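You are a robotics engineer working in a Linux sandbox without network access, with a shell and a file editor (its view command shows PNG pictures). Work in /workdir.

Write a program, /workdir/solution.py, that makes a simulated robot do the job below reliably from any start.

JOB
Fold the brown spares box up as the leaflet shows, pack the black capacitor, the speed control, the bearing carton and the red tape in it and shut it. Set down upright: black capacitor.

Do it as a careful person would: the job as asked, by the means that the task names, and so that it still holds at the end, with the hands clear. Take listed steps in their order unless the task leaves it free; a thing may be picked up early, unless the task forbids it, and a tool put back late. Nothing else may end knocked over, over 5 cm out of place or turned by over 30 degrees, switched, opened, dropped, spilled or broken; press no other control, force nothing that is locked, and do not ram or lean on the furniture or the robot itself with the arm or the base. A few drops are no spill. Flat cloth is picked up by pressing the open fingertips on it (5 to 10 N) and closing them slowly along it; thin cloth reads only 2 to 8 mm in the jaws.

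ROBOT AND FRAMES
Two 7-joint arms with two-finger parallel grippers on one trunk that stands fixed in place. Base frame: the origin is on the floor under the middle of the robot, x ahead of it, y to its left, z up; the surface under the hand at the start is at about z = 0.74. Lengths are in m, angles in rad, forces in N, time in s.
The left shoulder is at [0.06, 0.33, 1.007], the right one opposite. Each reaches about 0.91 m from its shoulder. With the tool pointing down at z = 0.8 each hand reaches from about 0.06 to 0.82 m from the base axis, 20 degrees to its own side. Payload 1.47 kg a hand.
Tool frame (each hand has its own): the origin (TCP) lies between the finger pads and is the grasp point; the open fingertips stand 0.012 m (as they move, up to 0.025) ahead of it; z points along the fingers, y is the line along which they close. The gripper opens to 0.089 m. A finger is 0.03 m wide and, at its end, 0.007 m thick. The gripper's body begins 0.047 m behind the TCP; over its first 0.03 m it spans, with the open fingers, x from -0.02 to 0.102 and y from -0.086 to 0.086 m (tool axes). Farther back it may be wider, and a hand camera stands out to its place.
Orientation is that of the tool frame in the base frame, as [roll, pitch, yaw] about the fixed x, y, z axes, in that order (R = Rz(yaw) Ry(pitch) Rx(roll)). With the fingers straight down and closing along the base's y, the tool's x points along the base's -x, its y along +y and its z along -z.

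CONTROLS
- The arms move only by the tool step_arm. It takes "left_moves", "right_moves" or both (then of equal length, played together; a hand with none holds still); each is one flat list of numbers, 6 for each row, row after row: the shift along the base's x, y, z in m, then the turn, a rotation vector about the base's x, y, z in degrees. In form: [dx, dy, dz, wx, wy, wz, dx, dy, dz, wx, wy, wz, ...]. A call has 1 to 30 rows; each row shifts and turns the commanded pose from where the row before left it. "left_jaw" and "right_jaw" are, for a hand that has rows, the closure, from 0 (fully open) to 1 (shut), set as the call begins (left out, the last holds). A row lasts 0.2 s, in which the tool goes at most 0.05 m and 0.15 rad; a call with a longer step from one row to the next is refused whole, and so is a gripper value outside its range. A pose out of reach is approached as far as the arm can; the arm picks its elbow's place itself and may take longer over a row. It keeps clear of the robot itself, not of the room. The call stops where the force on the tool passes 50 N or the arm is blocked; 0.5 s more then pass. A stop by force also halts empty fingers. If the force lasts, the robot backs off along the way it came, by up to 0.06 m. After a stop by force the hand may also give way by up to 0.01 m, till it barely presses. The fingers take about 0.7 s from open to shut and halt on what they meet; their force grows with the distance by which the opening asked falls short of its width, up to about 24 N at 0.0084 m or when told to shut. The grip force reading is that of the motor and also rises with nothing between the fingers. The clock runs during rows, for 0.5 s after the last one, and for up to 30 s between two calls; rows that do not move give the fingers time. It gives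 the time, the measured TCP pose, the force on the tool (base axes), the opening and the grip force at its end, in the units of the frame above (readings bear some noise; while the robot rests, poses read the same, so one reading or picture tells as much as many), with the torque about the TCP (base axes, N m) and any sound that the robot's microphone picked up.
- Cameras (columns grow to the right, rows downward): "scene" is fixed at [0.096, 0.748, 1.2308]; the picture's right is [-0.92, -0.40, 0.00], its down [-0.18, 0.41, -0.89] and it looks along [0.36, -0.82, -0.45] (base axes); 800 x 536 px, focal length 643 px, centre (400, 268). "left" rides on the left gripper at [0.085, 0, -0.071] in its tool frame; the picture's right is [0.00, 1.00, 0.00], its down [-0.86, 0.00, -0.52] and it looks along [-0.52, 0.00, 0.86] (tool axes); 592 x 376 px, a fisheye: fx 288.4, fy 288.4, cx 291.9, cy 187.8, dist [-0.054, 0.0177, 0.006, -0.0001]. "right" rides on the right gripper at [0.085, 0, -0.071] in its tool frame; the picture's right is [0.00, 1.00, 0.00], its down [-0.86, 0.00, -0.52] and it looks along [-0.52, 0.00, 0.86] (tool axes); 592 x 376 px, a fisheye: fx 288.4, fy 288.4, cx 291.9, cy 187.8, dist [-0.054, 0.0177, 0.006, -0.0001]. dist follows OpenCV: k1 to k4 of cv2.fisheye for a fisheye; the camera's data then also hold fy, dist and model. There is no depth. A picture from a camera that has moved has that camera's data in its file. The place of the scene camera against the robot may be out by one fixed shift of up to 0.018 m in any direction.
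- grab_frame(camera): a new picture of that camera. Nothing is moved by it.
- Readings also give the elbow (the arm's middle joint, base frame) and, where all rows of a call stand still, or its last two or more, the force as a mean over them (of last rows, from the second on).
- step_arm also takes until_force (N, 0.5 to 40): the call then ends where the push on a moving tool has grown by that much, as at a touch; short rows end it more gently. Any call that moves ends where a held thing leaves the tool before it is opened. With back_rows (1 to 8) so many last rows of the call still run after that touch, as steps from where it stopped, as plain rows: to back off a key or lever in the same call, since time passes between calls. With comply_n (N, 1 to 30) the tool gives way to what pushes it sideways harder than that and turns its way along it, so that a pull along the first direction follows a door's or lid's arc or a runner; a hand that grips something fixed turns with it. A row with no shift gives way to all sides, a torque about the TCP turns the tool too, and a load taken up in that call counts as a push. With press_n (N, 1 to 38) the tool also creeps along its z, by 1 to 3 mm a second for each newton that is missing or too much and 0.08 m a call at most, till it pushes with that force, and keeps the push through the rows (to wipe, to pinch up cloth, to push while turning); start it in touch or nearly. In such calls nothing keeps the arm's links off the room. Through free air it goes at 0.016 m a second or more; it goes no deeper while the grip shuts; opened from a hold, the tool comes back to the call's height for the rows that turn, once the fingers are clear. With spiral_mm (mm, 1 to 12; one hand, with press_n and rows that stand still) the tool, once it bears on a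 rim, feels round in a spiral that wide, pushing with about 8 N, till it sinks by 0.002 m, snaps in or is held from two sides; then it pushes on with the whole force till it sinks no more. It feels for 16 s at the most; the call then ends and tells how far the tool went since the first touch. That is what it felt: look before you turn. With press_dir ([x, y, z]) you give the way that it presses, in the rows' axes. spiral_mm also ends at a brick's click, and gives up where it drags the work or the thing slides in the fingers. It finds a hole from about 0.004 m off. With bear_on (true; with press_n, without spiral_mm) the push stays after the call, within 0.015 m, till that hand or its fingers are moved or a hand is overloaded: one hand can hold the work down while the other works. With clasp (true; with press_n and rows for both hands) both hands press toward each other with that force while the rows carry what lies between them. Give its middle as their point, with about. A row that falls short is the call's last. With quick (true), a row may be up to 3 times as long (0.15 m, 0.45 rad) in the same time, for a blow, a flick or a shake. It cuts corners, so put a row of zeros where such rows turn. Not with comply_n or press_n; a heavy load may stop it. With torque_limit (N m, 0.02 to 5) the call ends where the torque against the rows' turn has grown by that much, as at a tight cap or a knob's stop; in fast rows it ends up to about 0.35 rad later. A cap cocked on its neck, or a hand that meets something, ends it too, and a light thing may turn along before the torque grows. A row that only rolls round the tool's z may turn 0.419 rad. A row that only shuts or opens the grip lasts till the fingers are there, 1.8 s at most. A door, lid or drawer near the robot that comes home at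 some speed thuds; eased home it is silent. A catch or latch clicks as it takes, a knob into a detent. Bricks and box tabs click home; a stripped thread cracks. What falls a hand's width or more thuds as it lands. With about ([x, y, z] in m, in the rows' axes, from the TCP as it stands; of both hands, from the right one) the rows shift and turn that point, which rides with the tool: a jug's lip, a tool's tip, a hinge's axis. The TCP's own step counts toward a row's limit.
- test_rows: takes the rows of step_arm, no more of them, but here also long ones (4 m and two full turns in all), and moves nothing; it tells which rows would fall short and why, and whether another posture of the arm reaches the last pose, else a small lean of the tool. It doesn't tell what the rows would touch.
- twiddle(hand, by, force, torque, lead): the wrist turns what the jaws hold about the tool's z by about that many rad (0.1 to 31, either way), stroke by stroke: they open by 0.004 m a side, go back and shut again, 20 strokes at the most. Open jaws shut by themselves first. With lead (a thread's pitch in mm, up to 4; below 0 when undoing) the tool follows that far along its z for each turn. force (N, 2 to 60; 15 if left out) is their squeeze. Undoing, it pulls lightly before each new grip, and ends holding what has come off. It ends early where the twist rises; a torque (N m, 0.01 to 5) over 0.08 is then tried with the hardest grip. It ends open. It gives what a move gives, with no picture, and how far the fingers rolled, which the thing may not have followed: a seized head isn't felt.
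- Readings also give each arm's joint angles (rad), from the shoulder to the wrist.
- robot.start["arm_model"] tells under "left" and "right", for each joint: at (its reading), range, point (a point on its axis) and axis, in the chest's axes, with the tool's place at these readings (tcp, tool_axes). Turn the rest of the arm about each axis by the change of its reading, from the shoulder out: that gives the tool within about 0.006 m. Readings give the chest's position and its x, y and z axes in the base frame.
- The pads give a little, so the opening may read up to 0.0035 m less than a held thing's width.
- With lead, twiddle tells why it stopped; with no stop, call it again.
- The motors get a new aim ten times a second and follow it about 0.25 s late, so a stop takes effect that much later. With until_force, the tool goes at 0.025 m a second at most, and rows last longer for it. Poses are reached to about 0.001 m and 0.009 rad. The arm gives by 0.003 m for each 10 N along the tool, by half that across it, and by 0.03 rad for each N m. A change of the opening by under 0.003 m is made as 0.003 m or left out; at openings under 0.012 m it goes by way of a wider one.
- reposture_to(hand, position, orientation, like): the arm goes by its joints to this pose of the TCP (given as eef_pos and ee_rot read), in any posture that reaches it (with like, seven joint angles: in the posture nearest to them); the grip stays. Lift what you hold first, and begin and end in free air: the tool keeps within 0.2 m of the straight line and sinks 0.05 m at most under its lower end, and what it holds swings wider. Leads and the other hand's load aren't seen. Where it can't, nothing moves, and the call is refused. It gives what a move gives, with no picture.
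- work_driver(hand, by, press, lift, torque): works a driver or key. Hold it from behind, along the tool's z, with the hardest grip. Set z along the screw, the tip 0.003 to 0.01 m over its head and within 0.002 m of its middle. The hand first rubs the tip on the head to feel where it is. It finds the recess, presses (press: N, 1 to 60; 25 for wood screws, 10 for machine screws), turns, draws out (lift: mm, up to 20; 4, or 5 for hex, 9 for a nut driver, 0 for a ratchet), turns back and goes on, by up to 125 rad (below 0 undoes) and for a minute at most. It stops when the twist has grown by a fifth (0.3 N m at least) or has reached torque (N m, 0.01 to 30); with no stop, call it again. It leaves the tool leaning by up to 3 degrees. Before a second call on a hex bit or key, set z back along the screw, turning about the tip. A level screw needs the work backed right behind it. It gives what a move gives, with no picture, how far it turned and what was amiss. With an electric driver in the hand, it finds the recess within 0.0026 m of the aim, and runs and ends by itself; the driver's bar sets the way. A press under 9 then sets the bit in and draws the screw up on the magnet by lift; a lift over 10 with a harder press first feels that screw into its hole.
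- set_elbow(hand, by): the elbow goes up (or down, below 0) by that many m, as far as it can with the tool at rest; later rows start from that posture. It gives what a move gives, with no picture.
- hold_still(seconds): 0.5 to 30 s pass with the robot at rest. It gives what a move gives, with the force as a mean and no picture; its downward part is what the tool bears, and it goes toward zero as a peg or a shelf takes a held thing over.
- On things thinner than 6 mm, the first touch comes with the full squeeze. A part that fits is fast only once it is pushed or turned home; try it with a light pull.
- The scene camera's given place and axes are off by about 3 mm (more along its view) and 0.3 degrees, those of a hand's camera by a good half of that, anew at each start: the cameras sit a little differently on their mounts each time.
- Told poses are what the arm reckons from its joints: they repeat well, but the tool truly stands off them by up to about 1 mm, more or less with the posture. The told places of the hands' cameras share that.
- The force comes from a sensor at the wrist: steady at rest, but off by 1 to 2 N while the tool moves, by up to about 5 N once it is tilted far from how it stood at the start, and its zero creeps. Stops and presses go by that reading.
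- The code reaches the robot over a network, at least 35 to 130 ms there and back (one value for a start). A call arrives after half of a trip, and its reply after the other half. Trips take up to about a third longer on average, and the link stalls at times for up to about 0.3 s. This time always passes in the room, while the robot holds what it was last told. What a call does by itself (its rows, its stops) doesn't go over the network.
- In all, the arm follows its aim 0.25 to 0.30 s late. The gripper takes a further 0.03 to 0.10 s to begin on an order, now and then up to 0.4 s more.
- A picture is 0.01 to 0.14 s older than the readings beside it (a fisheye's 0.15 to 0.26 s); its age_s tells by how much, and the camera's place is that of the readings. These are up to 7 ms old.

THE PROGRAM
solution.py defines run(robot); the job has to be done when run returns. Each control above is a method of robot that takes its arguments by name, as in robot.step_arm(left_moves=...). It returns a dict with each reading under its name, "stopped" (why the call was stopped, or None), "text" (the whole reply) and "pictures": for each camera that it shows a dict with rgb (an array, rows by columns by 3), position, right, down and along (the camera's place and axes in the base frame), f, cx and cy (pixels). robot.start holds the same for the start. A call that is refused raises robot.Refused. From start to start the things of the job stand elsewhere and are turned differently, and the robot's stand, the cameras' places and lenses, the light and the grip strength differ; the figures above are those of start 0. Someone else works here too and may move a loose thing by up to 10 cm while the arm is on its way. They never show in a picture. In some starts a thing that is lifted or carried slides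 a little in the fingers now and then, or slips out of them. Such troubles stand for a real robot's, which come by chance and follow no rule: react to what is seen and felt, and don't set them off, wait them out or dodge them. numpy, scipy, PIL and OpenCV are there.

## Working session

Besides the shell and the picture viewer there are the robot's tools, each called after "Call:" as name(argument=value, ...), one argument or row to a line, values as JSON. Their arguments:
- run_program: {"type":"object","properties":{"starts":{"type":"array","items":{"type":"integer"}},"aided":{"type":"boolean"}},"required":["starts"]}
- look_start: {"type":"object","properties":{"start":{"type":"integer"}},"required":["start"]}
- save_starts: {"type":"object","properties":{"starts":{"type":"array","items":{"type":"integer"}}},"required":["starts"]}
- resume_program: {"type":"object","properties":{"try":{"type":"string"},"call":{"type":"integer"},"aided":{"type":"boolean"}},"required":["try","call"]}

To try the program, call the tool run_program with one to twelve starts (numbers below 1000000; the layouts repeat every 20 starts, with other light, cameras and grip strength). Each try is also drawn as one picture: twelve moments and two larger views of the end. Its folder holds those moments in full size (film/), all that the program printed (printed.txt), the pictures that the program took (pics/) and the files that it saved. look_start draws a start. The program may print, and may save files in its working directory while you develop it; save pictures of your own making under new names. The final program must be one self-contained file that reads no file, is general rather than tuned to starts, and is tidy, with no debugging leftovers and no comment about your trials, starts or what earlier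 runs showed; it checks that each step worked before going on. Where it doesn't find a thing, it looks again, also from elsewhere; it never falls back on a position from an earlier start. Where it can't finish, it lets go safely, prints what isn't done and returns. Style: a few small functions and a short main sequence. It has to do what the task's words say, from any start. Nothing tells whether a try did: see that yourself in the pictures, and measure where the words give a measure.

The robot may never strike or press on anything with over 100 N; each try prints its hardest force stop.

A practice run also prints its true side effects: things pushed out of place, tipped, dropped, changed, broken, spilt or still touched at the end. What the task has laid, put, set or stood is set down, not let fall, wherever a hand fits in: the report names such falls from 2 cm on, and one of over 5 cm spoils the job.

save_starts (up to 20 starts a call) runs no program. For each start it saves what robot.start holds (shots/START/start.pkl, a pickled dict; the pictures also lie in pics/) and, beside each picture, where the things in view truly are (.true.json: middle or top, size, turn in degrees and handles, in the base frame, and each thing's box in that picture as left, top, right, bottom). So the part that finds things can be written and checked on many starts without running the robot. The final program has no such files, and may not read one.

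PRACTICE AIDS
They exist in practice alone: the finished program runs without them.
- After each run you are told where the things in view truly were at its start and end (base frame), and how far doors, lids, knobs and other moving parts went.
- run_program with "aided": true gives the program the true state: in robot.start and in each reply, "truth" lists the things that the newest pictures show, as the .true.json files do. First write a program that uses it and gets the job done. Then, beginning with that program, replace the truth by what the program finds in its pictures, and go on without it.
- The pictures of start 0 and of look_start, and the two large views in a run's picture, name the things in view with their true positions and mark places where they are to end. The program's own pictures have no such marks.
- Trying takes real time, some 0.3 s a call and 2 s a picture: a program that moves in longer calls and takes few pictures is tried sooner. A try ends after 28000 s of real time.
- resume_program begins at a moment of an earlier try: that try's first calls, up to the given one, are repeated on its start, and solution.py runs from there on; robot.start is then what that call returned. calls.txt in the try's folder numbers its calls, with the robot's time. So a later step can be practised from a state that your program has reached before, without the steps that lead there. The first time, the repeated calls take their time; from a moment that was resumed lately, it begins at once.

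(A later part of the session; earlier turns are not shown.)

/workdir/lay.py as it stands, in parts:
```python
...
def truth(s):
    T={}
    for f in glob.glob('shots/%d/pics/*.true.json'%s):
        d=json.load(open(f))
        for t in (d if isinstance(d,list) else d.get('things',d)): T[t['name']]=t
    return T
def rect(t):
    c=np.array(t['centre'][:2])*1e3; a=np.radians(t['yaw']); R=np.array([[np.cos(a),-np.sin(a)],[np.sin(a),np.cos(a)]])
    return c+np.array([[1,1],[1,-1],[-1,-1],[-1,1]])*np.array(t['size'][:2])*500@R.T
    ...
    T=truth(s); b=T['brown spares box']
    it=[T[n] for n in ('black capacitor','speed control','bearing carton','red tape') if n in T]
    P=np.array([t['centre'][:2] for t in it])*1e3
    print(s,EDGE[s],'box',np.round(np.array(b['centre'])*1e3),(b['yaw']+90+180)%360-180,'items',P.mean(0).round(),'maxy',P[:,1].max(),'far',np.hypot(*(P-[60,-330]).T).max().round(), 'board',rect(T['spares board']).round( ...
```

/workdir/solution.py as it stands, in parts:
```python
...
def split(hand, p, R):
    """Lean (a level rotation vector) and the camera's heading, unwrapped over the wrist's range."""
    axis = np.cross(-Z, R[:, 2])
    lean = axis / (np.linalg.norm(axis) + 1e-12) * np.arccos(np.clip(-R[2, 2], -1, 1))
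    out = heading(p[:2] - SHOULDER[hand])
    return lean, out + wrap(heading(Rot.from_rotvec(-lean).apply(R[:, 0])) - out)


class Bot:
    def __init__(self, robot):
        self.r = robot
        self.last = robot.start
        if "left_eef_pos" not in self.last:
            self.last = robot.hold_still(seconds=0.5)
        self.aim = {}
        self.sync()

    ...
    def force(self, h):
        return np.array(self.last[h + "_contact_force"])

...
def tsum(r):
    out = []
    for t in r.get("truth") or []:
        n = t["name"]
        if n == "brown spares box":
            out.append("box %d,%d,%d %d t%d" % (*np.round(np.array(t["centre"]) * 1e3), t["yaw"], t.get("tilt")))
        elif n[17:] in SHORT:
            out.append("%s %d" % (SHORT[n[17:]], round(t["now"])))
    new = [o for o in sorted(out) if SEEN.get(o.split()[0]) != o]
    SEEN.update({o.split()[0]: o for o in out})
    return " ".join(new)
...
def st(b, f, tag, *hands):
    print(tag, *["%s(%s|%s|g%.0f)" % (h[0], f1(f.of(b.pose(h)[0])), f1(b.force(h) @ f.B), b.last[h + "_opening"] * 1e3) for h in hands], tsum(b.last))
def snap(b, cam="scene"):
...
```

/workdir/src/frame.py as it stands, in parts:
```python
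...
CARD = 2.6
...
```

```bash
cd /workdir
mkdir -p p && cat > p/a_motion.py <<'E'
"""Fold the spares box, pack it and shut it.

Lengths are in mm and angles in degrees. A pose is a pair: the point where the shut fingertips
meet and the tool's axes, both in the base frame.
"""
import re

import cv2
import numpy as np
from scipy.spatial.transform import Rotation

X, Y, Z = np.eye(3)
V, U = np.eye(2)
TABLE = 740.0
TIP = 24.7
OPEN = 88.8


class Trouble(Exception):
    """A step has not gone as it should."""


# ---------------------------------------------------------------- geometry

def unit(vector):
    return np.asarray(vector, float) / np.linalg.norm(vector, axis=-1, keepdims=True)


def polar(angle):
    return np.array([np.cos(np.radians(angle)), np.sin(np.radians(angle))])


def heading(vector):
    return np.degrees(np.arctan2(vector[1], vector[0]))


def wrap(angle, period=360):
    return (angle + period / 2) % period - period / 2


def rot(axis, angle):
    return Rotation.from_rotvec(unit(axis) * angle, degrees=True).as_matrix()


def lifted(pose, height):
    return pose[0] + height * Z, pose[1]


class Frame:
    """Level axes on the table: u along the given heading, v across it, z up."""

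    def __init__(self, x, y, yaw, mirrored=False):
        self.origin, self.yaw = np.array([x, y, TABLE]), yaw
        u = np.r_[polar(yaw), 0]
        self.axes = np.c_[np.cross(u, Z) * (-1 if mirrored else 1), u, Z]

    def at(self, point):
        return self.origin + np.asarray(point, float) @ self.axes.T

    def of(self, point):
        return (point - self.origin) @ self.axes

    def tool(self, point, camera, lean=(0, 0), gap=0, face=(0, 0)):
        """The fingertips at a point, the hand's camera to one side, the wrist leaning toward v and u.

        With face, the point is meant for the spot that lies so far from the fingertips' middle.
        """
        z = -self.axes @ unit([*np.tan(np.radians(lean)), 1])
        x = self.axes[:, :2] @ camera
        x = unit(x - Z * (x @ z) / z[2])
        y = np.cross(z, x)
        aside = np.linalg.norm(face) * np.sign(y @ self.axes[:, :2] @ face)
        drawn_back = np.interp(gap, [0, 22, 45, 67, 78, 89], [0, -0.7, 0.9, 5, 8.1, 12])
        return self.at(point) - y * aside + z * drawn_back, np.c_[x, y, z]

    def swung(self, pose, pivot, outward, angle):
        """A pose that rides on a panel, which folds up about a crease through the pivot."""
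        turn, pivot = rot(np.cross(self.axes[:, :2] @ outward, Z), angle), self.at(pivot)
        return pivot + turn @ (pose[0] - pivot), turn @ pose[1]


# ---------------------------------------------------------------- moving

class Hand:
    def __init__(self, arms, name, shoulder):
        self.arms, self.name, self.shoulder = arms, name, np.array(shoulder, float)
        self.aim = self.pose

    def reading(self, what):
        return np.array(self.arms.reply[f"{self.name}_{what}"])

    @property
    def pose(self):
        axes = Rotation.from_euler("xyz", self.reading("ee_rot")).as_matrix()
        return self.reading("eef_pos") * 1e3 + axes[:, 2] * TIP, axes

    @property
    def force(self):
        return self.reading("contact_force")

    @property
    def opening(self):
        return self.reading("opening") * 1e3

    def unfold(self, pose):
        """A pose as six numbers between which the wrist can turn without meeting its end stops."""
        point, axes = pose
        lean = np.cross(-Z, axes[:, 2])
        lean *= np.arccos(np.clip(-axes[2, 2], -1, 1)) / (np.linalg.norm(lean) + 1e-12)
        outward = heading(point[:2] - self.shoulder)
        roll = outward + wrap(heading(Rotation.from_rotvec(-lean).apply(axes[:, 0])) - outward)
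        return np.r_[point, lean[:2], np.radians(roll)]

    def go(self, *poses, gap=None, **options):
        """Move on from the last commanded pose, so that a push is kept up."""
        if gap is not None:
            options[self.name + "_jaw"] = float(np.clip(1 - gap / OPEN, 0, 1))
        return self.arms.go({self: poses}, **options)

    def fly(self, *poses, gap=None):
        """Move quickly through free air."""
        self.go(*poses, gap=gap, step=45)
        self.aim = self.pose

    def reach(self, pose, gap=0, over=85):
        """Come down on a pose from a safe height over the table."""
        self.fly(lifted(pose, max(TABLE + over - pose[0][2], 10)), gap=gap)
        self.go(pose, step=20)
        self.aim = self.pose

    def feel(self, *poses, newtons=4):
        """Move gently and tell whether something was touched on the way."""
        return not self.go(*poses, step=4, until_force=newtons)

    def jaws(self, gap):
        self.go(self.aim, gap=gap)

    def pinch(self, thinnest, thickest, what):
        self.jaws(0)
        if not thinnest <= self.opening <= thickest:
            raise Trouble(f"no hold on the {what}")

    def hold_down(self, pose, newtons, gap=0):
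        """Press the fingertips straight down on the card, making up for the arm's give."""
        self.reach(lifted(pose, 8), gap)
        point, axes = pose
        zero = self.force
        give = 0.25 * unit(np.r_[self.shoulder - point[:2], 0]) - 0.55 * Z
        self.go(pose, (point + newtons * give, axes), step=4)
        for _ in range(3):
            push = self.force - zero
            if abs(push[2] - newtons) < 0.2 * newtons and np.hypot(*push[:2]) < 0.15 * newtons:
                break
            self.go((self.aim[0] + (newtons - push[2]) * give + 0.5 * np.r_[push[:2], 0], axes), step=4)


class Arms:
    def __init__(self, robot):
        self.robot, self.reply = robot, robot.hold_still(seconds=0.5)
        self.left, self.right = Hand(self, "left", (60, 330)), Hand(self, "right", (60, -330))

    def wait(self, seconds):
        self.reply = self.robot.hold_still(seconds=seconds)

    @staticmethod
    def between(start, goal, step):
        """Poses for each hand, a row apart, that lead from start to goal."""
        ends = {hand: (hand.unfold(start[hand]), hand.unfold(goal[hand])) for hand in goal}
        count = 1
        for a, b in ends.values():
            way, angle = np.linalg.norm((b - a)[:3]), np.linalg.norm((b - a)[3:5]) + abs(b[5] - a[5])
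            count = max(count, int(np.ceil(max(way / step, (way + TIP * angle) / 48, angle / 0.14))))
        for share in np.arange(1, count + 1) / count:
            mixed = {hand: a + share * (b - a) for hand, (a, b) in ends.items()}
            yield {hand: (m[:3], Rotation.from_rotvec([*m[3:5], 0]).as_matrix() @ rot(Z, np.degrees(m[5])) @ rot(X, 180))
                   for hand, m in mixed.items()}

    def play(self, rows, options):
        moves = {}
        for hand in rows[0]:
            poses = [hand.aim] + [row[hand] for row in rows]
            moves[hand.name + "_moves"] = np.ravel([
                np.r_[(p1 - p0 - TIP * (r1 - r0)[:, 2]) / 1e3, Rotation.from_matrix(r1 @ r0.T).as_rotvec(degrees=True)]
                for (p0, r0), (p1, r1) in zip(poses, poses[1:])]).tolist()
        self.reply = self.robot.step_arm(**moves, **options)
        for hand in rows[0]:
            cut_short = self.reply["stopped"] or "out of reach" in self.reply["text"]
            hand.aim = hand.pose if cut_short else rows[-1][hand]

    def go(self, ways, step=10, squeezing=False, **options):
        """Lead each hand through its poses. False means that a touch ended the move, as asked."""
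        rows = [{hand: hand.aim for hand in ways}]
        for goal in zip(*ways.values()):
            rows += self.between(rows[-1], dict(zip(ways, goal)), step)
        rows = rows[1:]
        while rows:
            self.play(rows[:30], options)
            stopped = self.reply["stopped"]
            yielded = re.search(r"row (\d+) .*held thing left", self.reply["text"])
            if yielded and squeezing:
                rows = rows[int(yielded[1]) - 1:]
                rows[:1] = self.between({hand: hand.aim for hand in ways}, rows[0], 20)
            elif stopped and "until_force" in options and not yielded:
                return False
            elif stopped or "out of reach" in self.reply["text"]:
                raise Trouble(stopped or "a pose is out of reach")
            else:
                rows = rows[30:]
        return True

    def withdraw(self, hands, x, y):
        """Lift the hands clear and take them to where their cameras look down on (x, y)."""
        table = Frame(x, y, -90)
        views = {self.left: table.tool([-15, -130, 250], -V), self.right: table.tool([110, 160, 230], -V, (28, 0))}
        self.go({hand: [lifted(hand.aim, max(TABLE + 130 - hand.aim[0][2], 0)), views[hand]] for hand in hands}, step=45)
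        for hand in hands:
            hand.aim = hand.pose
E
cat > p/c_fold.py <<'E'


# ---------------------------------------------------------------- folding the tray

def push_to_edge(arms, box):
    """One push on the blank's far edge, where it both squares the blank and brings it to the table's edge."""
    frame, hand = box.frame, arms.left
    slant = frame.axes[0, 1]
    way = lambda u: frame.origin[0] + u * slant - (box.edge + 143.5 - OVERHANG)
    best = BALANCE + 150 ** 2 * slant / max(way(BALANCE), 1)
    spots = [(-143, u) for u in range(-100, 101, 5)] + [(-131.5, u) for u in range(195, 246, 5)]
    spots = [spot for spot in spots if np.linalg.norm(frame.at([*spot, 0])[:2] - hand.shoulder) < 785]
    if not spots:
        raise Trouble("the blank is out of reach")
    v, u = min(spots, key=lambda spot: abs(spot[1] - best))
    travel = way(u) if way(u) < 50 else min(0.7 * way(u), 80)
    turn = np.degrees(travel * (u - BALANCE) / (150 ** 2 + (u - BALANCE) ** 2)) * -box.lid_side
    lean = np.clip((np.linalg.norm(frame.at([v, u, 0])[:2] - hand.shoulder) - 640) / 6, 8, 24)
    start = frame.tool([v - 6, u, 0], box.lid_side * U, (lean, 0), face=6 * V)
    hand.reach(lifted(start, 9))
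    hand.feel(lifted(start, -8), newtons=3)
    point, axes = np.r_[start[0][:2], hand.pose[0][2] + 0.2], start[1]
    hand.go((point, axes), (point + (travel + 6) * rot(Z, turn / 2) @ frame.axes[:, 0], rot(Z, turn) @ axes), step=6)
    hand.go((hand.aim[0] + frame.axes @ [-3, 0, 6], hand.aim[1]))


def under_near_side(frame, v, z, lean=35):
    return frame.tool([v, 15, z], -U, (lean, 25), face=-6 * V)


def get_under_near_side(hand, frame):
    hand.reach(under_near_side(frame, 151, 18))
    if hand.feel(under_near_side(frame, 151, -16), newtons=6):
        raise Trouble("no room under the near side")


def crease_far_side(arms, box):
    """Hold the far side flat and swing the rest of the blank up, so that its edge stands off the table."""
    frame, hand = box.rightward, arms.right
    arms.left.hold_down(frame.tool([-122, 0, 4], -V, (-5, 0), OPEN), 22, OPEN)
    get_under_near_side(hand, frame)
    arc = [under_near_side(frame, *(240 * polar(angle) + (-114, -17))) for angle in np.linspace(0, 47, 7)]
    hand.go(*arc, step=15)
    arms.wait(6)
    hand.go(*arc[::-1], under_near_side(frame, 151, -16), step=25)
    hand.fly(under_near_side(frame, 156, 40))


def fold_near_side(arms, box):
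    """Fold the side well past upright and keep it there a while, as the card springs back."""
    frame, hand = box.rightward, arms.right
    arms.left.hold_down(frame.tool([-35, 0, CARD], -V, gap=OPEN), 25, OPEN)
    get_under_near_side(hand, frame)
    path = [(139, -15), (130, -2), (122, 9), (112, 18), (100, 27, 30), (90, 33, 25), (78, 30, 20), (70, 22, 20), (67, 17, 20)]
    hand.go(*[under_near_side(frame, *point) for point in path], step=6)
    arms.wait(10)
    hand.go(under_near_side(frame, 85, 40, 20), under_near_side(frame, 120, 55, 20), step=15)


def pinch_near_side(hand, frame):
    """Take the near side between the fingers; gives the grip's pose in any frame."""
    grip = lambda frame: frame.tool([96.5, 0, 25], -U, (0, 20))
    hand.reach(grip(frame), gap=40)
    hand.pinch(1, 6, "near side")
    return grip


def move_to_work_place(arms, box):
    """Slide the blank wholly onto the table, clear of the board and within reach of both hands."""
    grip = pinch_near_side(arms.right, box.rightward)
    arms.right.go(grip(Frame(*box.work_place, -90)), step=12)
    arms.right.jaws(40)


def hold_floor(arms, hand, frame):
    if hand is arms.right:
        hand.hold_down(frame.tool([40, 10, 8], V, (12, 22)), 25)
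    else:
        hand.hold_down(frame.tool([-35, -15, 5], -V, (0, -20)), 25)


def fold_far_side(arms, box):
    frame, hand = box.rightward, arms.left
    behind = lambda v, z: frame.tool([v - 15, 0, z + 2.5], -V, (0, -25))
    hold_floor(arms, arms.right, frame)
    hand.reach(behind(-150, 4))
    path = [(-91.5 - 47 * polar(angle)[0], 47 * polar(angle)[1] - 14) for angle in (23, 35, 50, 70, 90)]
    hand.go(*[behind(*point) for point in path + [(-78, 30), (-70, 22), (-66, 15)]], step=5)
    arms.wait(10)
    hand.go(behind(-85, 40), behind(-115, 55), step=15)


def fold_ear(arms, box, side, end):
    """Sweep an ear inward with the pad of one finger, then squeeze it flat against its side."""
    frame, end = box.rightward, end * box.lid_side
    hand, helper = (arms.right, arms.left) if side == end == 1 else (arms.left, arms.right)
    lean = 10 if hand is arms.right else -10
    jaws = lambda v, u, gap=60: frame.tool([side * v, end * u, 24], -U, (0, lean), gap)
    hold_floor(arms, helper, frame)
    hand.reach(jaws(165, 118), gap=60)
    hand.go(jaws(118, 120), jaws(95, 103), jaws(91, 78), jaws(97, 61), step=12, squeezing=True)
    hand.go(jaws(97, 59, 8), gap=8, step=0.6, squeezing=True)
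    hand.go(jaws(66, 59), gap=60, step=12, squeezing=True)


def get_under_front(box, frame):
    """Lift the tray by its near side so that a finger of the other hand fits under the front panels."""
    grip = pinch_near_side(box.lid_hand, frame)(frame)
    finger = lambda u, z: frame.tool([55, u, z], -V, (0, -45), face=6 * U)
    box.front_hand.reach(finger(-203, 12))
    box.lid_hand.go(lifted(grip, 32))
    box.front_hand.go(finger(-168, 12))
    box.lid_hand.go(lifted(grip, 6))
    box.lid_hand.jaws(40)
    box.lid_hand.fly(lifted(grip, 60))


def roll_front(arms, box):
    """Raise the front wall, roll its inner wall over the ears and squeeze the tabs into the slots."""
    frame, hand, ease = box.frame, box.front_hand, box.ease
    rise = 15 * polar(ease)[1]
    finger = lambda out, z, lean, gap=0, v=0: frame.tool([v, -81.5 - out, z + rise], -V, (ease, -lean), gap, (gap / 2 + 6) * U)
    jaws = lambda u, z, lean=0: frame.tool([0, u, z + rise], -V, (ease, -lean), 9)
    get_under_front(box, frame)
    box.lid_hand.hold_down(frame.tool([0, 40, 6], -V, (0, 35)), 22)
    hand.go(*[finger(*86 * polar(angle), 45 - angle / 5, v=55 - 0.6 * angle) for angle in (15, 30, 45, 60, 75, 90)], step=8)
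    hand.go(*[finger(*(39 * polar(angle) + (0, 50)), max(55 - angle / 3, 0)) for angle in range(105, 171, 13)],
            finger(-36, 33, 0), step=7)
    arms.wait(4)
    hand.go(finger(-32, 53, 0), step=6)
    hand.go(finger(-40, 54, 0, 40), gap=40)
    hand.go(finger(-42, 30, 0, 40), finger(-42, 15, 0, 40), step=5, squeezing=True)
    hand.go(jaws(-73, 6), gap=26, step=6, squeezing=True)
    hand.go(jaws(-77, 9), jaws(-82, 13, 8), gap=0, step=2, squeezing=True)
    for _ in range(4):
        if hand.opening > 13.5:
            hand.go(jaws(-76, 10), jaws(-86, 14, 10), step=2, squeezing=True)
    hand.go(jaws(-78, 12), gap=30, step=2, squeezing=True)
    hand.fly(jaws(-78, 65))
    hand.jaws(0)
    hand.go(jaws(-75, 56), jaws(-75, 40), step=4)
    box.latched = "click" in arms.reply["text"]
    hand.go(jaws(-78, 65))


# ---------------------------------------------------------------- folding the lid

def pinch_front(box):
    """Take the front wall between the fingers; gives the grip's pose in any frame."""
    ease = box.ease
    grip = lambda frame: frame.tool([0, -78, 24], -V, (ease, 0), 9)
    box.front_hand.reach(grip(box.frame), gap=40)
    box.front_hand.pinch(6, 13, "front wall")
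    return grip


def move_to_board(arms, box):
    grip = pinch_front(box)
    box.front_hand.go(grip(Frame(*box.packing_place, -90 * box.lid_side, box.lid_side < 0)), step=12)
    box.front_hand.jaws(40)


def behind_lid(frame, u, z, lean=45):
    return frame.tool([0, u, z], -V, (0, lean), face=-6 * U)


def raise_back(arms, box, angle):
    """Tip the tray forward to get a finger under the lid's end, and swing the back wall up by it."""
    frame, hand = box.frame, box.lid_hand
    length = 201 + 40 * max(polar(box.angles["flap"])[0], 0)
    grip = lifted(pinch_front(box)(frame), -3)
    arc = [behind_lid(frame, *((length - 17) * polar(a) + (83, 1))) for a in np.linspace(20, angle, 7)]
    hand.reach(behind_lid(frame, length + 100, 50), over=130)
    box.front_hand.go(*[frame.swung(grip, (0, -82.6, 0), U, pitch) for pitch in (5, 11, 17)])
    hand.go(behind_lid(frame, length + 55, 50), step=15)
    arms.go({box.front_hand: [frame.swung(grip, (0, -82.6, 0), U, 8), grip], hand: arc[:2]})
    hand.go(*arc[2:], step=20)
    arms.wait(3)
    hand.go(*arc[::-1], behind_lid(frame, length + 105, 60), step=25)
    hand.fly(behind_lid(frame, length + 105, 220, 20))
    box.front_hand.go(lifted(grip, 3))
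    box.front_hand.jaws(40)


def along_lid(frame, v, u, slant=0):
    """Fingers that lie in the plane of the flat lid and point toward the tray."""
    z, x = -frame.axes[:, :2] @ polar(90 - slant), -frame.axes[:, :2] @ polar(-slant)
    return frame.at([v, u, CARD / 2]), np.c_[x, np.cross(z, x), z]


def fold_wing(arms, box, side):
    """Turn a wing in, but not so far that it loses its spring: that is what keeps the lid shut."""
    frame, hand = box.frame, box.lid_hand
    wing = lambda u, angle: frame.swung(
        frame.swung(along_lid(frame, side * 116, u, 15 * (side > 0)), (side * 91.8, 0, CARD / 2), side * V, angle),
        BACK_CREASE, U, box.angles["back"])
    pinch_front(box)
    hand.fly(lifted(wing(345, 0), 50), wing(345, 0), gap=60)
    hand.go(wing(243, 0), step=25)
    hand.pinch(1, 6, "wing")
    hand.go(wing(243, 25), wing(243, 50), wing(243, 78), step=15)
    hand.go(wing(245, 50), wing(290, 30), wing(345, 0), gap=60, step=30, squeezing=True)
    hand.fly(lifted(wing(345, 0), 50))
    box.front_hand.jaws(40)


def fold_flap(arms, box):
    """Turn the flap in while laying the lid back on the table, then press it flat on the lid."""
    frame, hand, back = box.frame, box.lid_hand, box.angles["back"]
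    flap = lambda u, angle, back: frame.swung(
        frame.swung(along_lid(frame, 0, u), (0, 282.6, CARD / 2), U, angle), BACK_CREASE, U, back)
    pad = lambda u, z: frame.tool([0, 282.6 + u, z], -V, gap=54, face=27 * U)
    bent = box.angles["flap"]
    pinch_front(box)
    hand.fly(lifted(flap(345, bent, back), 50), flap(345, bent, back), gap=60)
    hand.go(flap(300, bent, back), step=20)
    hand.pinch(1, 6, "flap")
    hand.go(*[flap(300, bent + (95 - bent) * share, back * (1 - share)) for share in np.linspace(0.2, 1, 5)], step=15)
    hand.go(pad(0, 19), gap=54, step=14, squeezing=True)
    hand.go(pad(-8, 24), pad(-16, 24), pad(-25, 17), pad(-29, 8), pad(-30, 2), step=7, squeezing=True)
    arms.wait(3)
    hand.go(pad(-22, 30), pad(-5, 55), pad(10, 90), step=15, squeezing=True)
    box.front_hand.jaws(40)


# ---------------------------------------------------------------- shutting

def on_lid(back, lid, along, inward):
    """(u, z) of a point so far along the lid from its crease and so far off its plane."""
    return np.array(BACK_CREASE[1:]) + 48 * polar(back) + along * polar(back + lid) + inward * polar(back + lid + 90)


def crease_lid(arms, box):
    """Swing the lid half shut and let it back, after which it stands up by itself."""
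    frame, hand = box.frame, box.lid_hand
    box.front_hand.hold_down(frame.tool([0, -84, 52], -U, (0, -15)), 15)
    arc = [behind_lid(frame, *(184 * polar(angle) + (83, 1))) for angle in (5, 18, 30, 45, 60, 75, 90)]
    arc += [behind_lid(frame, *on_lid(90, angle, 136, -1.5), 30) for angle in (15, 30, 40, 50)]
    hand.reach(behind_lid(frame, 298, 16), over=140)
    hand.go(*arc, step=20)
    arms.wait(8)
    hand.go(*arc[:2:-1], step=25)
    hand.fly(behind_lid(frame, 230, 240, 20))


def tuck_wings(arms, box):
    """Press both wings in from the sides and lower the lid by them till they are between the walls."""
    frame, back, lid = box.frame, box.angles["back"], box.angles["lid"]
    hands = {arms.right: 1, arms.left: -1}

    def clasp(*points, step):
        arms.go({hand: [frame.tool([side * (v + 15), *spot], side * V, (side * spread, lean)) for v, spot, spread, lean in points]
                 for hand, side in hands.items()}, step=step, left_jaw=1.0, right_jaw=1.0)

    start = on_lid(back, lid, 90, 6)
    clasp((145, start + (0, 105), 2, -15), (138, start, 2, -15), step=40)
    for hand in hands:
        hand.aim = hand.pose
    clasp(*[(91 + 40 * polar(angle)[0], on_lid(back, lid, 90, 40 * polar(angle)[1] - 18), 2, -15) for angle in (35, 50, 70, 88)],
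          (87, on_lid(back, lid, 90, 22), 8, -15), step=6)
    lowered = []
    for total in np.linspace(back + lid, 160, 9):
        upright = np.interp(total, [back + lid, 125], [back, 89])
        lowered.append((87, on_lid(upright, total - upright, 90, 22), 8, np.interp(total, [80, 160], [-15, -5])))
    clasp(*lowered, step=10)
    clasp((112, lowered[-1][1], 4, -5), step=6)
    clasp((125, lowered[-1][1] + (20, 130), 0, 0), step=40)


def press_lid_shut(arms, box):
    """One finger guides the flap in behind the front wall while the other presses the lid home."""
    frame, hand = box.frame, box.lid_hand
    guide = lambda u: frame.tool([0, u - 14, 57], -U, (0, -22))
    top = lambda lid: frame.tool([0, *on_lid(90, lid, 108, -3.5)], -V, (0, 20))
    box.front_hand.reach(guide(-110), over=150)
    box.front_hand.go(guide(-68))
    hand.reach(top(box.angles["lid"] - 8), over=170)
    if hand.feel(top(70), top(80), newtons=14):
        raise Trouble("the flap catches")
    box.front_hand.go(guide(-120), step=25)
    hand.feel(top(96), newtons=9)
    arms.wait(10)
    hand.go(top(80))
E
```

```text
(no output)
```

```bash
cd /workdir && python3 - <<'E'
s=open('p/c_fold.py').read()
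s=s.replace("Sweep an ear inward with the pad of one finger","Sweep an ear inward with the back of one finger")
s=s.replace("    hand.reach(lifted(start, 9))\n","    arms.withdraw([arms.right], 480, -40)\n    hand.reach(lifted(start, 9))\n")
open('p/c_fold.py','w').write(s)
E
cat > p/b_model.py <<'E'


# ---------------------------------------------------------------- the box and the spares

CARD = 2.6
BALANCE = 60
OVERHANG = 30
BACK_CREASE = (0, 81.6, CARD / 2)
SIDES = {"near": 1, "far": -1}
ENDS = {"front": -1, "back": 1}

# Length, width and height of each spare, and its place (v, u) in the box.
SPARES = {
    "speed control": ((45, 45, 36), (-42, 34)),
    "red tape": ((54, 54, 19), (42, 32)),
    "bearing carton": ((40, 40, 25), (-42, -26)),
    "black capacitor": ((47, 20, 32), (42, -29)),
}


def cut_blank():
    """Each panel's parent, a point on its crease, its direction from there and its outline.

    All are given as (v, u) on the flat blank, with v toward the robot and u toward the lid.
    """
    def strip(parent, u0, half0, u1, half1):
        return parent, (0, u0), np.sign(u1) * U, [(-half0, u0), (-half1, u1), (half1, u1), (half0, u0)]

    panels = {
        "floor": strip(None, -81.3, 96.5, 81.6, 96.5),
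        "front": strip("floor", -81.3, 97, -129.6, 97),
        "top": strip("front", -129.6, 95, -136.1, 95),
        "inner": strip("top", -136.1, 93, -181, 90.5),
        "back": strip("floor", 81.6, 97, 129.6, 97),
        "lid": strip("back", 129.6, 91.8, 282.6, 91.8),
        "flap": strip("lid", 282.6, 86, 323, 75),
    }
    ear = [(99, 78.2), (99, 136), (131.5, 136), (141.5, 116), (141.5, 78.2)]
    wing = [(91.8, 137.6), (100, 138.6), (107, 143.6), (116, 153.6), (125, 166.6), (131.5, 180.6), (131.5, 260.6), (91.8, 276.6)]
    for side, s in SIDES.items():
        panels[side] = "floor", (96.5 * s, 0), s * V, np.multiply([(96.5, -78), (143.5, -78), (143.5, 78), (96.5, 78)], (s, 1))
        panels[side + " wing"] = "lid", (91.8 * s, 0), s * V, np.multiply(wing, (s, 1))
        for end, e in ENDS.items():
            panels[f"{side} {end} ear"] = side, (0, 78.2 * e), e * U, np.multiply(ear, (s, e))
    return panels


PANELS = cut_blank()


class Box:
    """What is known of the box: where it lies, how far each crease is folded, what is around it."""

    def __init__(self, arms, place, edge, board):
        self.place, self.edge, self.board = np.array(place, float), edge, board
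        self.angles = dict.fromkeys(PANELS, 0.0)
        self.latched = False
        self.lid_side = 1 if polar(place[2])[1] < 0 else -1
        self.front_hand, self.lid_hand = (arms.left, arms.right)[::self.lid_side]

    @property
    def frame(self):
        return Frame(*self.place, mirrored=self.lid_side < 0)

    @property
    def rightward(self):
        """The box's frame with u to the robot's right, on whichever side the lid is."""
        return Frame(*self.place + (0, 0, 90 - 90 * self.lid_side))

    @property
    def work_place(self):
        return max(self.edge + 104, 410), max(self.board[:, 1].max() + 322 + 22 * self.lid_side, 170)

    @property
    def packing_place(self):
        return self.work_place[0], max(self.board[:, 1].max() + 190, 100)

    @property
    def ease(self):
        """The lean toward the robot that the front hand needs to reach the front wall."""
        return np.clip((np.linalg.norm(self.frame.at([0, -40, 0])[:2] - self.front_hand.shoulder) - 690) / 3.2, 0, 24)
E
cat > p/d_pack.py <<'E'


# ---------------------------------------------------------------- packing

def footprint_gap(points, name, place):
    """How far level points keep from a spare."""
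    local = np.abs(Frame(*place[:2], place[3]).of(points)[:, 1::-1]) - np.array(SPARES[name][0][:2]) / 2
    return np.linalg.norm(np.maximum(local, 0), axis=1).min()


def choose_grip(hand, name, places):
    """The heading for the hand's camera and the width between the fingers that leave them most room."""
    (length, width, _), place = SPARES[name][0], places[name]
    outward = heading(place[:2] - hand.shoulder)

    def merit(grip):
        frame = Frame(*place[:2], grip[0])
        fingers = frame.at([(s * (grip[1] / 2 + v), u, 0) for s in (-1, 1) for v in (10, 22) for u in (-25, -5, 15)])
        room = min([footprint_gap(fingers, other, places[other]) for other in places if other != name] + [10])
        turn = abs(wrap(grip[0] - outward - 15))
        return room - turn / 30 - 99 * (turn > 110) - grip[1] / 6

    turns = range(0, 360, 15 if name == "red tape" else 90)
    return max([(place[3] + turn, length if turn % 180 else width) for turn in turns], key=merit)


def pack(arms, box, name):
    hand, (size, (v, u)) = arms.right, SPARES[name]
    tilt = np.clip((np.linalg.norm(box.frame.at([v, u, 0])[:2] - hand.shoulder) - 660) / 4, 12, 28)
    tips = 3 + 15 * polar(tilt)[1]
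    places = find_spares(arms, box, name)
    for _ in range(5):
        place, (yaw, width) = places[name], choose_grip(hand, name, places)
        grip = Frame(*place[:2], yaw).tool([0, 3, place[2] - TABLE + tips], U, (0, -tilt), width)
        hand.fly(lifted(grip, 110), lifted(grip, 52), gap=width + 22)
        places = look_closely(arms, box, name, places)
        if np.linalg.norm((places[name] - place)[:2]) < 3:
            break
    else:
        raise Trouble(f"the {name} does not keep its place")
    hand.go(grip, step=15)
    hand.pinch(width - 4, width + 3, name)
    clear = 68 if box.lid_side < 0 else max(on_lid(box.angles["back"], box.angles["lid"], 153, 42)[1] + 18, 68)
    over = lambda z: box.rightward.tool([v, u * box.lid_side - 3, z + tips], -U, (0, tilt), width)
    hand.fly(lifted(grip, clear + TABLE - place[2]), over(clear), over(CARD + 16))
    hand.feel(over(CARD - 5), newtons=3)
    hand.jaws(width + 14)
    hand.fly(over(clear))
E
cat > p/e_main.py <<'E'


# ---------------------------------------------------------------- the job

def at_edge(box):
    return box.place[0] < box.edge + 143.5 - OVERHANG + 6 and abs(wrap(box.rightward.yaw + 90)) < 7


def perform(arms, box, step, *arguments, expect={}, done=None, tries=3):
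    """Do a step, look whether the creases now stand within the expected angles, and else try again."""
    for _ in range(tries):
        step(arms, box, *arguments)
        look_at_box(arms, box, step.__name__)
        if all(low <= box.angles[name] <= high for name, (low, high) in expect.items()) and (done is None or done(box)):
            return
    raise Trouble(f"could not {step.__name__.replace('_', ' ')}")


def fold(arms, box):
    if not at_edge(box):
        perform(arms, box, push_to_edge, done=at_edge, tries=8)
    perform(arms, box, crease_far_side, expect={"far": (10, 50)})
    perform(arms, box, fold_near_side, expect={"near": (75, 100)})
    perform(arms, box, move_to_work_place)
    perform(arms, box, fold_far_side, expect={"far": (75, 100)})
    for end in ENDS:
        for side in SIDES:
            perform(arms, box, fold_ear, SIDES[side], ENDS[end], expect={f"{side} {end} ear": (78, 110)})
    perform(arms, box, roll_front, done=lambda box: box.latched, tries=1)
    if box.lid_side < 0:
        perform(arms, box, move_to_board)
    perform(arms, box, raise_back, 88, expect={"back": (25, 60)})
    for side in SIDES:
        perform(arms, box, fold_wing, SIDES[side], expect={side + " wing": (25, 60)})
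    perform(arms, box, fold_flap, expect={"flap": (82, 110)})
    perform(arms, box, raise_back, 42, expect={"back": (10, 40)})


def shut(arms, box):
    perform(arms, box, crease_lid, expect={"back": (35, 70), "lid": (15, 50)})
    perform(arms, box, tuck_wings, expect={"back": (80, 95), "lid": (55, 80)}, tries=1)
    perform(arms, box, press_lid_shut, expect={"lid": (86, 96)}, tries=1)


def run(robot):
    arms = Arms(robot)
    box = survey(arms)
    fold(arms, box)
    for name in SPARES:
        perform(arms, box, pack, name)
    shut(arms, box)
E
cat > p/dev_truth.py <<'E'

import pickle
np.set_printoptions(suppress=True, precision=1, linewidth=200)
EDGES = {(479,177):285,(524,255):340,(598,137):430,(589,152):378,(637,304):450,(473,209):335,(601,200):450,(520,246):400,(464,246):280,(487,237):325,(601,348):385,(555,196):385,(526,193):385,(539,297):335,(367,205):230,(467,227):290,(416,212):270,(621,338):390,(608,299):385,(429,166):280}
LOG, TRUE, SHOWN = [], {}, {}
def shot(arms, tag, cams):
    pics, T = [], {}
    for c in cams:
        r = arms.robot.grab_frame(camera=c)
        p = dict(r["pictures"][c]); p["rgb"] = cv2.imencode(".png", p["rgb"])[1]; p["cam"] = c
        pics.append(p)
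        T.update({t["name"]: t for t in r["truth"]})
    TRUE.update(T)
    LOG.append(dict(tag=tag, pics=pics, truth=T, poses=[arms.left.pose, arms.right.pose], open=[arms.left.opening, arms.right.opening]))
    pickle.dump(LOG[-1], open("look%03d.pkl" % len(LOG), "wb"))
    return T
def true_place(T):
    T = {n[17:]: t for n, t in T.items() if n.startswith("brown spares box")}
    pts = [((0, 0), T[""]["centre"])]
    for n, q in (("left side", (-96.5, 0)), ("right side", (96.5, 0)), ("front wall", (0, -81.3)), ("back wall", (0, 81.6))):
        if n in T: pts.append((q, T[n]["pivot"]))
    a = np.array([complex(*p[0]) for p in pts]); c = np.array([complex(*p[1][:2]) for p in pts]) * 1e3
    w = ((c - c.mean()) * np.conj(a - a.mean())).sum() + 3000 * np.exp(1j * np.radians(T[""]["yaw"]))
    w /= abs(w)
    o = c.mean() - w * a.mean()
    return np.array([o.real, o.imag, wrap(np.degrees(np.angle(w)) + 90)])
def true_angles(T, lid_side):
    N = dict(zip(("right", "left"), ("near", "far")[::lid_side]))
    M = {"front wall": "front", "wall top": "top", "inner wall": "inner", "back wall": "back", "lid": "lid", "lid flap": "flap"}
    for a, b in N.items():
        M.update({a + " side": b, a + " front ear": b + " front ear", a + " back ear": b + " back ear", a + " lid wing": b + " wing"})
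    return {M[n[17:]]: t["now"] for n, t in T.items() if n[17:] in M}
def survey(arms):
    arms.left.go(arms.left.aim, gap=OPEN)
    arms.withdraw([arms.left, arms.right], 500, 0)
    T = shot(arms, "survey", ("scene", "left", "right"))
    place = true_place(T)
    edge = EDGES[min(EDGES, key=lambda k: np.hypot(*(place[:2] - k)))]
    if "spares board" in T:
        t = T["spares board"]
        board = Frame(*np.array(t["centre"][:2]) * 1e3, t["yaw"]).at([(a * 100, b * 85, 0) for a in (-1, 1) for b in (-1, 1)])
    else:
        board = np.array([TRUE[n]["centre"] for n in SPARES]) * 1e3 + 60 * Y
    box = Box(arms, place, edge, board)
    look_at_box(arms, box, "first")
    print("edge", edge, "work", np.array(box.work_place))
    return box
def look_at_box(arms, box, tag):
    arms.withdraw([arms.left, arms.right], min(box.place[0], 580), box.place[1] - 30 * box.lid_side)
    T = shot(arms, tag, ("left", "right"))
    box.place = true_place(T)
    box.angles.update(true_angles(T, box.lid_side))
    new = {"".join(w[0] for w in k.split()) if " " in k else k: round(v) for k, v in box.angles.items() if abs(SHOWN.get(k, 0) - v) > 2.5}
    SHOWN.update({k: v for k, v in box.angles.items() if abs(SHOWN.get(k, 0) - v) > 2.5})
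    print("%d %s %d,%d,%d" % (arms.reply["clock"], tag[-9:], *box.place.round()), *["%s%d" % kv for kv in new.items()])
def true_spares():
    return {n: np.r_[np.array(TRUE[n]["centre"][:2]) * 1e3, TRUE[n]["foot_top_z"][0] * 1e3, TRUE[n]["yaw"]] for n in SPARES}
def find_spares(arms, box, name):
    x, y, _ = box.board.mean(0)
    arms.right.fly(Frame(x, y, -90).tool([50, 0, 190], -V, (22, 0)), gap=OPEN)
    shot(arms, "board", ("right",))
    return true_spares()
def look_closely(arms, box, name, places):
    shot(arms, "close " + name, ("right",))
    return true_spares()
_play = Arms.play
TRACE = open("trace.txt", "w")
def play(self, rows, options):
    import sys
    _play(self, rows, options)
    f, names = sys._getframe(1), []
    while f and f.f_code.co_name not in ("perform", "run"):
        names.append("%s:%d" % (f.f_code.co_name, f.f_lineno)); f = f.f_back
    extra = [l[:200] for l in self.reply["text"].split("\n") if not l.startswith(("clock", "left_", "right_", "chest", "left joints", "right joints", "hardest", "stops so"))]
    print("%.0f" % self.reply["clock"], names[-1], *["%s %s F%s g%.1f e%d" % (h.name[0], h.pose[0] - TABLE * Z, h.force, h.opening, h.reading("elbow")[1] * 1e3) for h in rows[0]], *extra, file=TRACE, flush=True)
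Arms.play = play
E
cat > mk2.sh <<'E'
cd /workdir; cat $(for a in "$@"; do echo p/$a*.py; done) > solution.py; python3 -m py_compile solution.py
E
sh mk2.sh a_ b_model c_ d_ e_ dev_truth
cat > mock.py <<'E'
"""Offline reach and hand-to-hand clearance check of the planned poses."""
import sys, numpy as np, lay
from scipy.spatial.transform import Rotation
src = "".join(open("p/%s.py" % n).read() for n in ("a_motion", "b_model", "c_fold", "d_pack", "e_main"))
S = {}; exec(compile(src, "sol", "exec"), S)
SH = {"left": np.array([60, 330, 1007.]), "right": np.array([60, -330, 1007.])}
def arm(h, p, R):
    fl = p - R[:, 2] * 247.3; E = SH[h] + [0, 0, 298]
    for _ in range(4):
        r = E - fl; r -= R[:, 2] * (r @ R[:, 2]); W = fl + 76 * r / np.linalg.norm(r)
        d = np.linalg.norm(W - SH[h]); e = (W - SH[h]) / d; dd = min(d, 648.7)
        a = (297.7**2 - 351.2**2 + dd * dd) / 2 / dd; up = np.array([0, 0, 1.]) - e * e[2]
        E = SH[h] + a * e + np.sqrt(max(297.7**2 - a * a, 0)) * up / np.linalg.norm(up)
    return fl, W, E, d
def balls(h, p, R, g):
    fl, W, E, d = arm(h, p, R)
    L = [((0, s * (g / 2 + 3), 12), 13) for s in (-1, 1)] + [((0, s * (g / 2 + 8), -15), 16) for s in (-1, 1)] + [((0, s * (g / 2 + 22), -50), 20) for s in (-1, 1)]
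    L += [((0, 0, -68), 21), ((85, 0, -75), 20), ((60, 0, -100), 12), ((0, 0, -115), 42), ((0, 0, -160), 46), ((0, 0, -205), 46), ((0, 0, -247), 48)]
    B = [(p + R @ c, r) for c, r in L]
    B += [(W + t * (E - W), 46) for t in np.linspace(0, 1, 8)] + [(E + t * (SH[h] - E), 52) for t in np.linspace(0, 1, 6)] + [(SH[h] - [0, 0, z], 64) for z in (0, 70, 140, 210)]
    return np.array([b[0] for b in B]), np.array([b[1] for b in B]), d
class Mock:
    def __init__(s):
        s.p = {"left": np.array([450, 100, 1040.]), "right": np.array([380, -260, 1080.])}
        s.R = {h: np.diag([-1., 1, -1]) for h in s.p}; s.g = {h: 88.8 for h in s.p}; s.t = 0; s.bad = {}
    def reply(s):
        r = dict(stopped=None, text="click", clock=s.t)
        for h in s.p:
            r.update({h + "_eef_pos": s.p[h] / 1e3, h + "_ee_rot": Rotation.from_matrix(s.R[h]).as_euler("xyz"), h + "_contact_force": np.zeros(3), h + "_opening": s.g[h] / 1e3, h + "_elbow": [0, 0, 0]})
        return r
    def hold_still(s, seconds): s.t += seconds + .5; return s.reply()
    def set_elbow(s, **k): return s.reply()
    def note(s, kind, v):
        f = sys._getframe(2)
        while f.f_back.f_code.co_name not in ("perform", "run", "<module>", "attempt"): f = f.f_back
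        k = (f.f_code.co_name, kind)
        if v > s.bad.get(k, (-1e9,))[0]: s.bad[k] = (v, f.f_lineno)
    def step_arm(s, **k):
        M = {h: np.reshape(k[h + "_moves"], (-1, 6)) for h in s.p if h + "_moves" in k}
        for h in M:
            if h + "_jaw" in k: s.g[h] = 88.8 * (1 - k[h + "_jaw"])
        for i in range(len(next(iter(M.values())))):
            for h, m in M.items():
                assert np.linalg.norm(m[i, :3]) <= .05 and np.radians(np.linalg.norm(m[i, 3:])) <= .15, m[i]
                s.p[h] = s.p[h] + m[i, :3] * 1e3; s.R[h] = Rotation.from_rotvec(m[i, 3:], degrees=True).as_matrix() @ s.R[h]
            B = {h: balls(h, s.p[h], s.R[h], s.g[h]) for h in s.p}
            for h in M:
                if B[h][2] > 630: s.note(h[0] + "far", B[h][2])
                if B[h][2] < 175: s.note(h[0] + "near", -B[h][2])
            D = np.linalg.norm(B["left"][0][:, None] - B["right"][0], axis=2) - B["left"][1][:, None] - B["right"][1]
            if D.min() < 25: s.note("gap", -D.min())
            s.t += .2
        s.t += .5
        return s.reply()
def trial(n):
    T = lay.truth(n); b = T["brown spares box"]
    P = {k: np.r_[np.array(T[k]["centre"][:2]) * 1e3, 752, T[k]["yaw"]] for k in S["SPARES"]}
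    board = lay.rect(T["spares board"]) if "spares board" in T else np.array([p[:2] for p in P.values()]) + (0, 60)
    m = Mock(); arms = S["Arms"](m)
    S["Hand"].pinch = lambda self, a, b, w: self.jaws((a + b) / 2)
    S["Hand"].hold_down = lambda self, pose, n, gap=0: self.reach(pose, gap)
    def fs(arms, box, name):
        x, y = box.board.mean(0)[:2]; arms.right.fly(S["Frame"](x, y, -90).tool([50, 0, 190], -S["V"], (22, 0)), gap=88.8); return P
    S["find_spares"] = fs; S["look_closely"] = lambda *a: P
    box = S["Box"](arms, [*np.array(b["centre"][:2]) * 1e3, b["yaw"] + 90], lay.EDGE[n], board)
    def look():
        arms.withdraw([arms.left, arms.right], min(box.place[0], 580), box.place[1] - 30 * box.lid_side)
    def perform(arms, box, step, *a, expect={}, **k):
        step(arms, box, *a)
        nm = step.__name__
        if nm == "push_to_edge": box.place = np.array([box.edge + 113, box.place[1], -90 * box.lid_side])
        if nm == "move_to_work_place": box.place[:2] = box.work_place
        if nm == "move_to_board": box.place[:2] = box.packing_place
        box.angles.update({k: np.mean(v) for k, v in expect.items()})
        box.angles.update({"raise_back": {"back": a[0] * .42 if a and nm == "raise_back" else 0}, "fold_flap": {"back": 5}, "crease_lid": {"back": 47, "lid": 26}, "tuck_wings": {"lid": 63}}.get(nm, {}))
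        look()
    S["perform"] = perform
    arms.withdraw([arms.left, arms.right], 500, 0); look()
    S["fold"](arms, box)
    for k in S["SPARES"]: perform(arms, box, S["pack"], k)
    S["shut"](arms, box)
    print(n, np.round(box.work_place), "%ds" % m.t, "; ".join("%s:%d %s %d" % (k[0][-9:], v[1], k[1], abs(v[0]) if k[1] != "gap" else -v[0]) for k, v in m.bad.items()))
for n in map(int, sys.argv[1:]) if sys.argv[1:] else range(20): trial(n)
E
time python3 mock.py
```

```text
0 [410 170] 531s fold_ear:399 lnear 111; fold_wing:497 rnear 109; look:67 rnear 129; pack:627 gap 4; look:67 gap -10; uck_wings:566 gap 10
1 [444. 216.] 531s fold_ear:399 lnear 151; fold_wing:501 rnear 162; look:67 rnear 169; pack:630 gap 2; look:67 gap -15; uck_wings:566 gap -15
2 [534. 172.] 530s _far_side:342 gap 20; pack:630 gap -3; look:67 gap -19; uck_wings:555 lfar 643; uck_wings:566 gap -19
3 [482 170] 528s pack:630 gap 4; look:67 gap -10; uck_wings:566 gap -6
4 [554. 272.] 537s _far_side:342 gap 14; near_side:352 gap -1; fold_ear:400 gap 18; fold_wing:497 lfar 641; look:67 lfar 641; uck_wings:555 gap -51; uck_wings:555 lfar 638; look:67 gap -26
5 [439 170] 532s fold_ear:399 lnear 140; fold_wing:497 rnear 142; look:67 rnear 157; pack:627 gap 4; look:67 gap -10; uck_wings:566 gap 3
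6 [554 170] 530s h_to_edge:319 lfar 642; _far_side:342 gap 9; pack:630 gap -3; look:67 gap -21; uck_wings:555 lfar 661; uck_wings:566 gap -23
7 [504. 194.] 534s near_side:352 gap 15; uck_wings:555 gap -8; look:67 gap 6
8 [410 170] 530s fold_ear:399 lnear 111; fold_wing:497 rnear 109; look:67 rnear 129; pack:627 gap 4; look:67 gap -10; uck_wings:566 gap 10
9 [429. 223.] 529s fold_ear:399 lnear 139; fold_wing:501 rnear 150; look:67 rnear 156; pack:630 gap 3; look:67 gap -14; uck_wings:566 gap -14
10 [489. 270.] 533s _far_side:340 gap 20; look:67 gap -44; near_side:352 gap 18; pack:627 gap 0; uck_wings:566 gap -44; uck_wings:564 rfar 630
11 [489 170] 530s pack:627 gap 4; look:67 gap -10; uck_wings:566 gap -8
12 [489. 214.] 527s pack:630 gap -3; look:67 gap -24; uck_wings:566 gap -24
13 [439. 221.] 530s fold_ear:399 lnear 148; fold_wing:501 rnear 160; look:67 rnear 166; pack:627 gap 2; look:67 gap -15; uck_wings:566 gap -15
14 [410. 176.] 526s fold_ear:399 lnear 112; fold_wing:497 rnear 109; look:67 rnear 129; pack:627 gap 4; look:67 gap -10; uck_wings:566 gap 8
15 [410 170] 534s fold_ear:399 lnear 111; uck_wings:555 gap 15
16 [410. 187.] 527s fold_ear:399 lnear 113; fold_wing:497 rnear 112; look:67 rnear 129; pack:627 gap 4; look:67 gap -10; uck_wings:566 gap 3
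17 [494. 234.] 534s near_side:352 gap 20; look:67 gap -33; pack:630 gap -2; uck_wings:566 gap -33
18 [489. 195.] 533s pack:627 gap 0; look:67 gap -17; uck_wings:566 gap -17
19 [410 170] 526s fold_ear:399 lnear 111; fold_wing:497 rnear 109; look:67 rnear 129; pack:627 gap 4; look:67 gap -10; uck_wings:566 gap 10
real	0m21.559s
user	0m21.452s
sys	0m0.085s
```

```bash
cd /workdir && grep -l "meet" runs/*/printed.txt; grep -h -B2 "meet" runs/*/printed.txt | cut -c1-260; sed -n '/^def run/,$p' runs/022_start3/solution.py | head -24 | cut -c1-220
```

```text
runs/021_start3/printed.txt
runs/023_start3/printed.txt
30 r(99.1,-1.0,99.3|1.8,0.8,0.3|g0) BW 6 LS 23 RS 4 box 494,160,799 177 t31
45 r(61.8,-1.6,148.6|2.0,-0.3,-0.1|g0) BW 11 LS 37 RS 4 box 509,160,818 177 t46
  ! right hand out of reach, approached as far as the arm can: row 4 (row 4: the arm would meet the other arm; short by 0.007 m and 0.0 rad)
--
in (70, 25) 0 r(80.6,-1.8,24.4|8.5,2.4,4.3|g0) LS 15 RBE -3 RFE -3 RS 136 box 512,159,741 175 t0
    LS 15 RBE -1 RFE -1 RS 80 box 512,159,741 175 t0
  ! right hand out of reach, approached as far as the arm can: row 8 (row 8: the arm would meet the other arm; short by 0.006 m and 0.035 rad)
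def run(robot):
    b = Bot(robot)
    f = tframe(robot.start)
    edge = 378
    g = Frame(edge + 100, f.o[1], -90)
    b.go(dict(left=[f.tool([-170, 62, 60], -V, (12, 0), gap=89), f.tool([-170, 62, 10], -V, (12, 0), gap=89)]))
    b.sync()
    b.go(dict(left=[f.tool([-168, 62, 2.3], -V, (12, 0), gap=89), f.tool([-155, 62, 2.3], -V, (12, 0), gap=89), g.tool([-190, 62, 2.3], -V, (12, 0), gap=89), g.tool([-158, 62, 2.3], -V, (12, 0), gap=89)]), step=6)
    st(b, g, "pushed", "left")
    f = tframe(b.last)
    P = lambda v, z, lean=35, u=0: f.tool([v, u, z], -U, (lean, 20), face=(-6, 0, 0))
    b.go(dict(left=[f.tool([-163, 62, 15], -V, gap=89), f.tool([-122, 0, 12], -V, (-10, 0), gap=89)], right=P(165, 60)), gap=dict(right=0))
    hold_down(b, "left", f.tool([-122, 0, 5], -V, (-10, 0), gap=89), 20)
    b.go(dict(right=[P(165, -18), P(126, -18)]), step=15)
    arc = lambda a, m: P(*(polar(a) * 240 + (-96.5, 0) + np.array([-17.5, -18]) * m))
    for a in (15, 30, 46):
        b.go(dict(right=[arc(x, 1) for x in np.linspace(a - 10, a, 3)]), step=10)
        st(b, f, a, "right")
    snap(b)
    b.go(dict(right=[arc(x, 1) for x in np.linspace(46, 15, 5)]), step=15)
    b.go(dict(left=f.tool([-122, 0, 45], -V, (-10, 0), gap=89), right=arc(0, 1)), step=8)
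    st(b, f, "down", "right")
    f = tframe(b.last)
    b.go(dict(left=[f.tool([-30, 0, 45], -V, gap=89), f.tool([-30, 0, 12], -V, gap=89)]))
```

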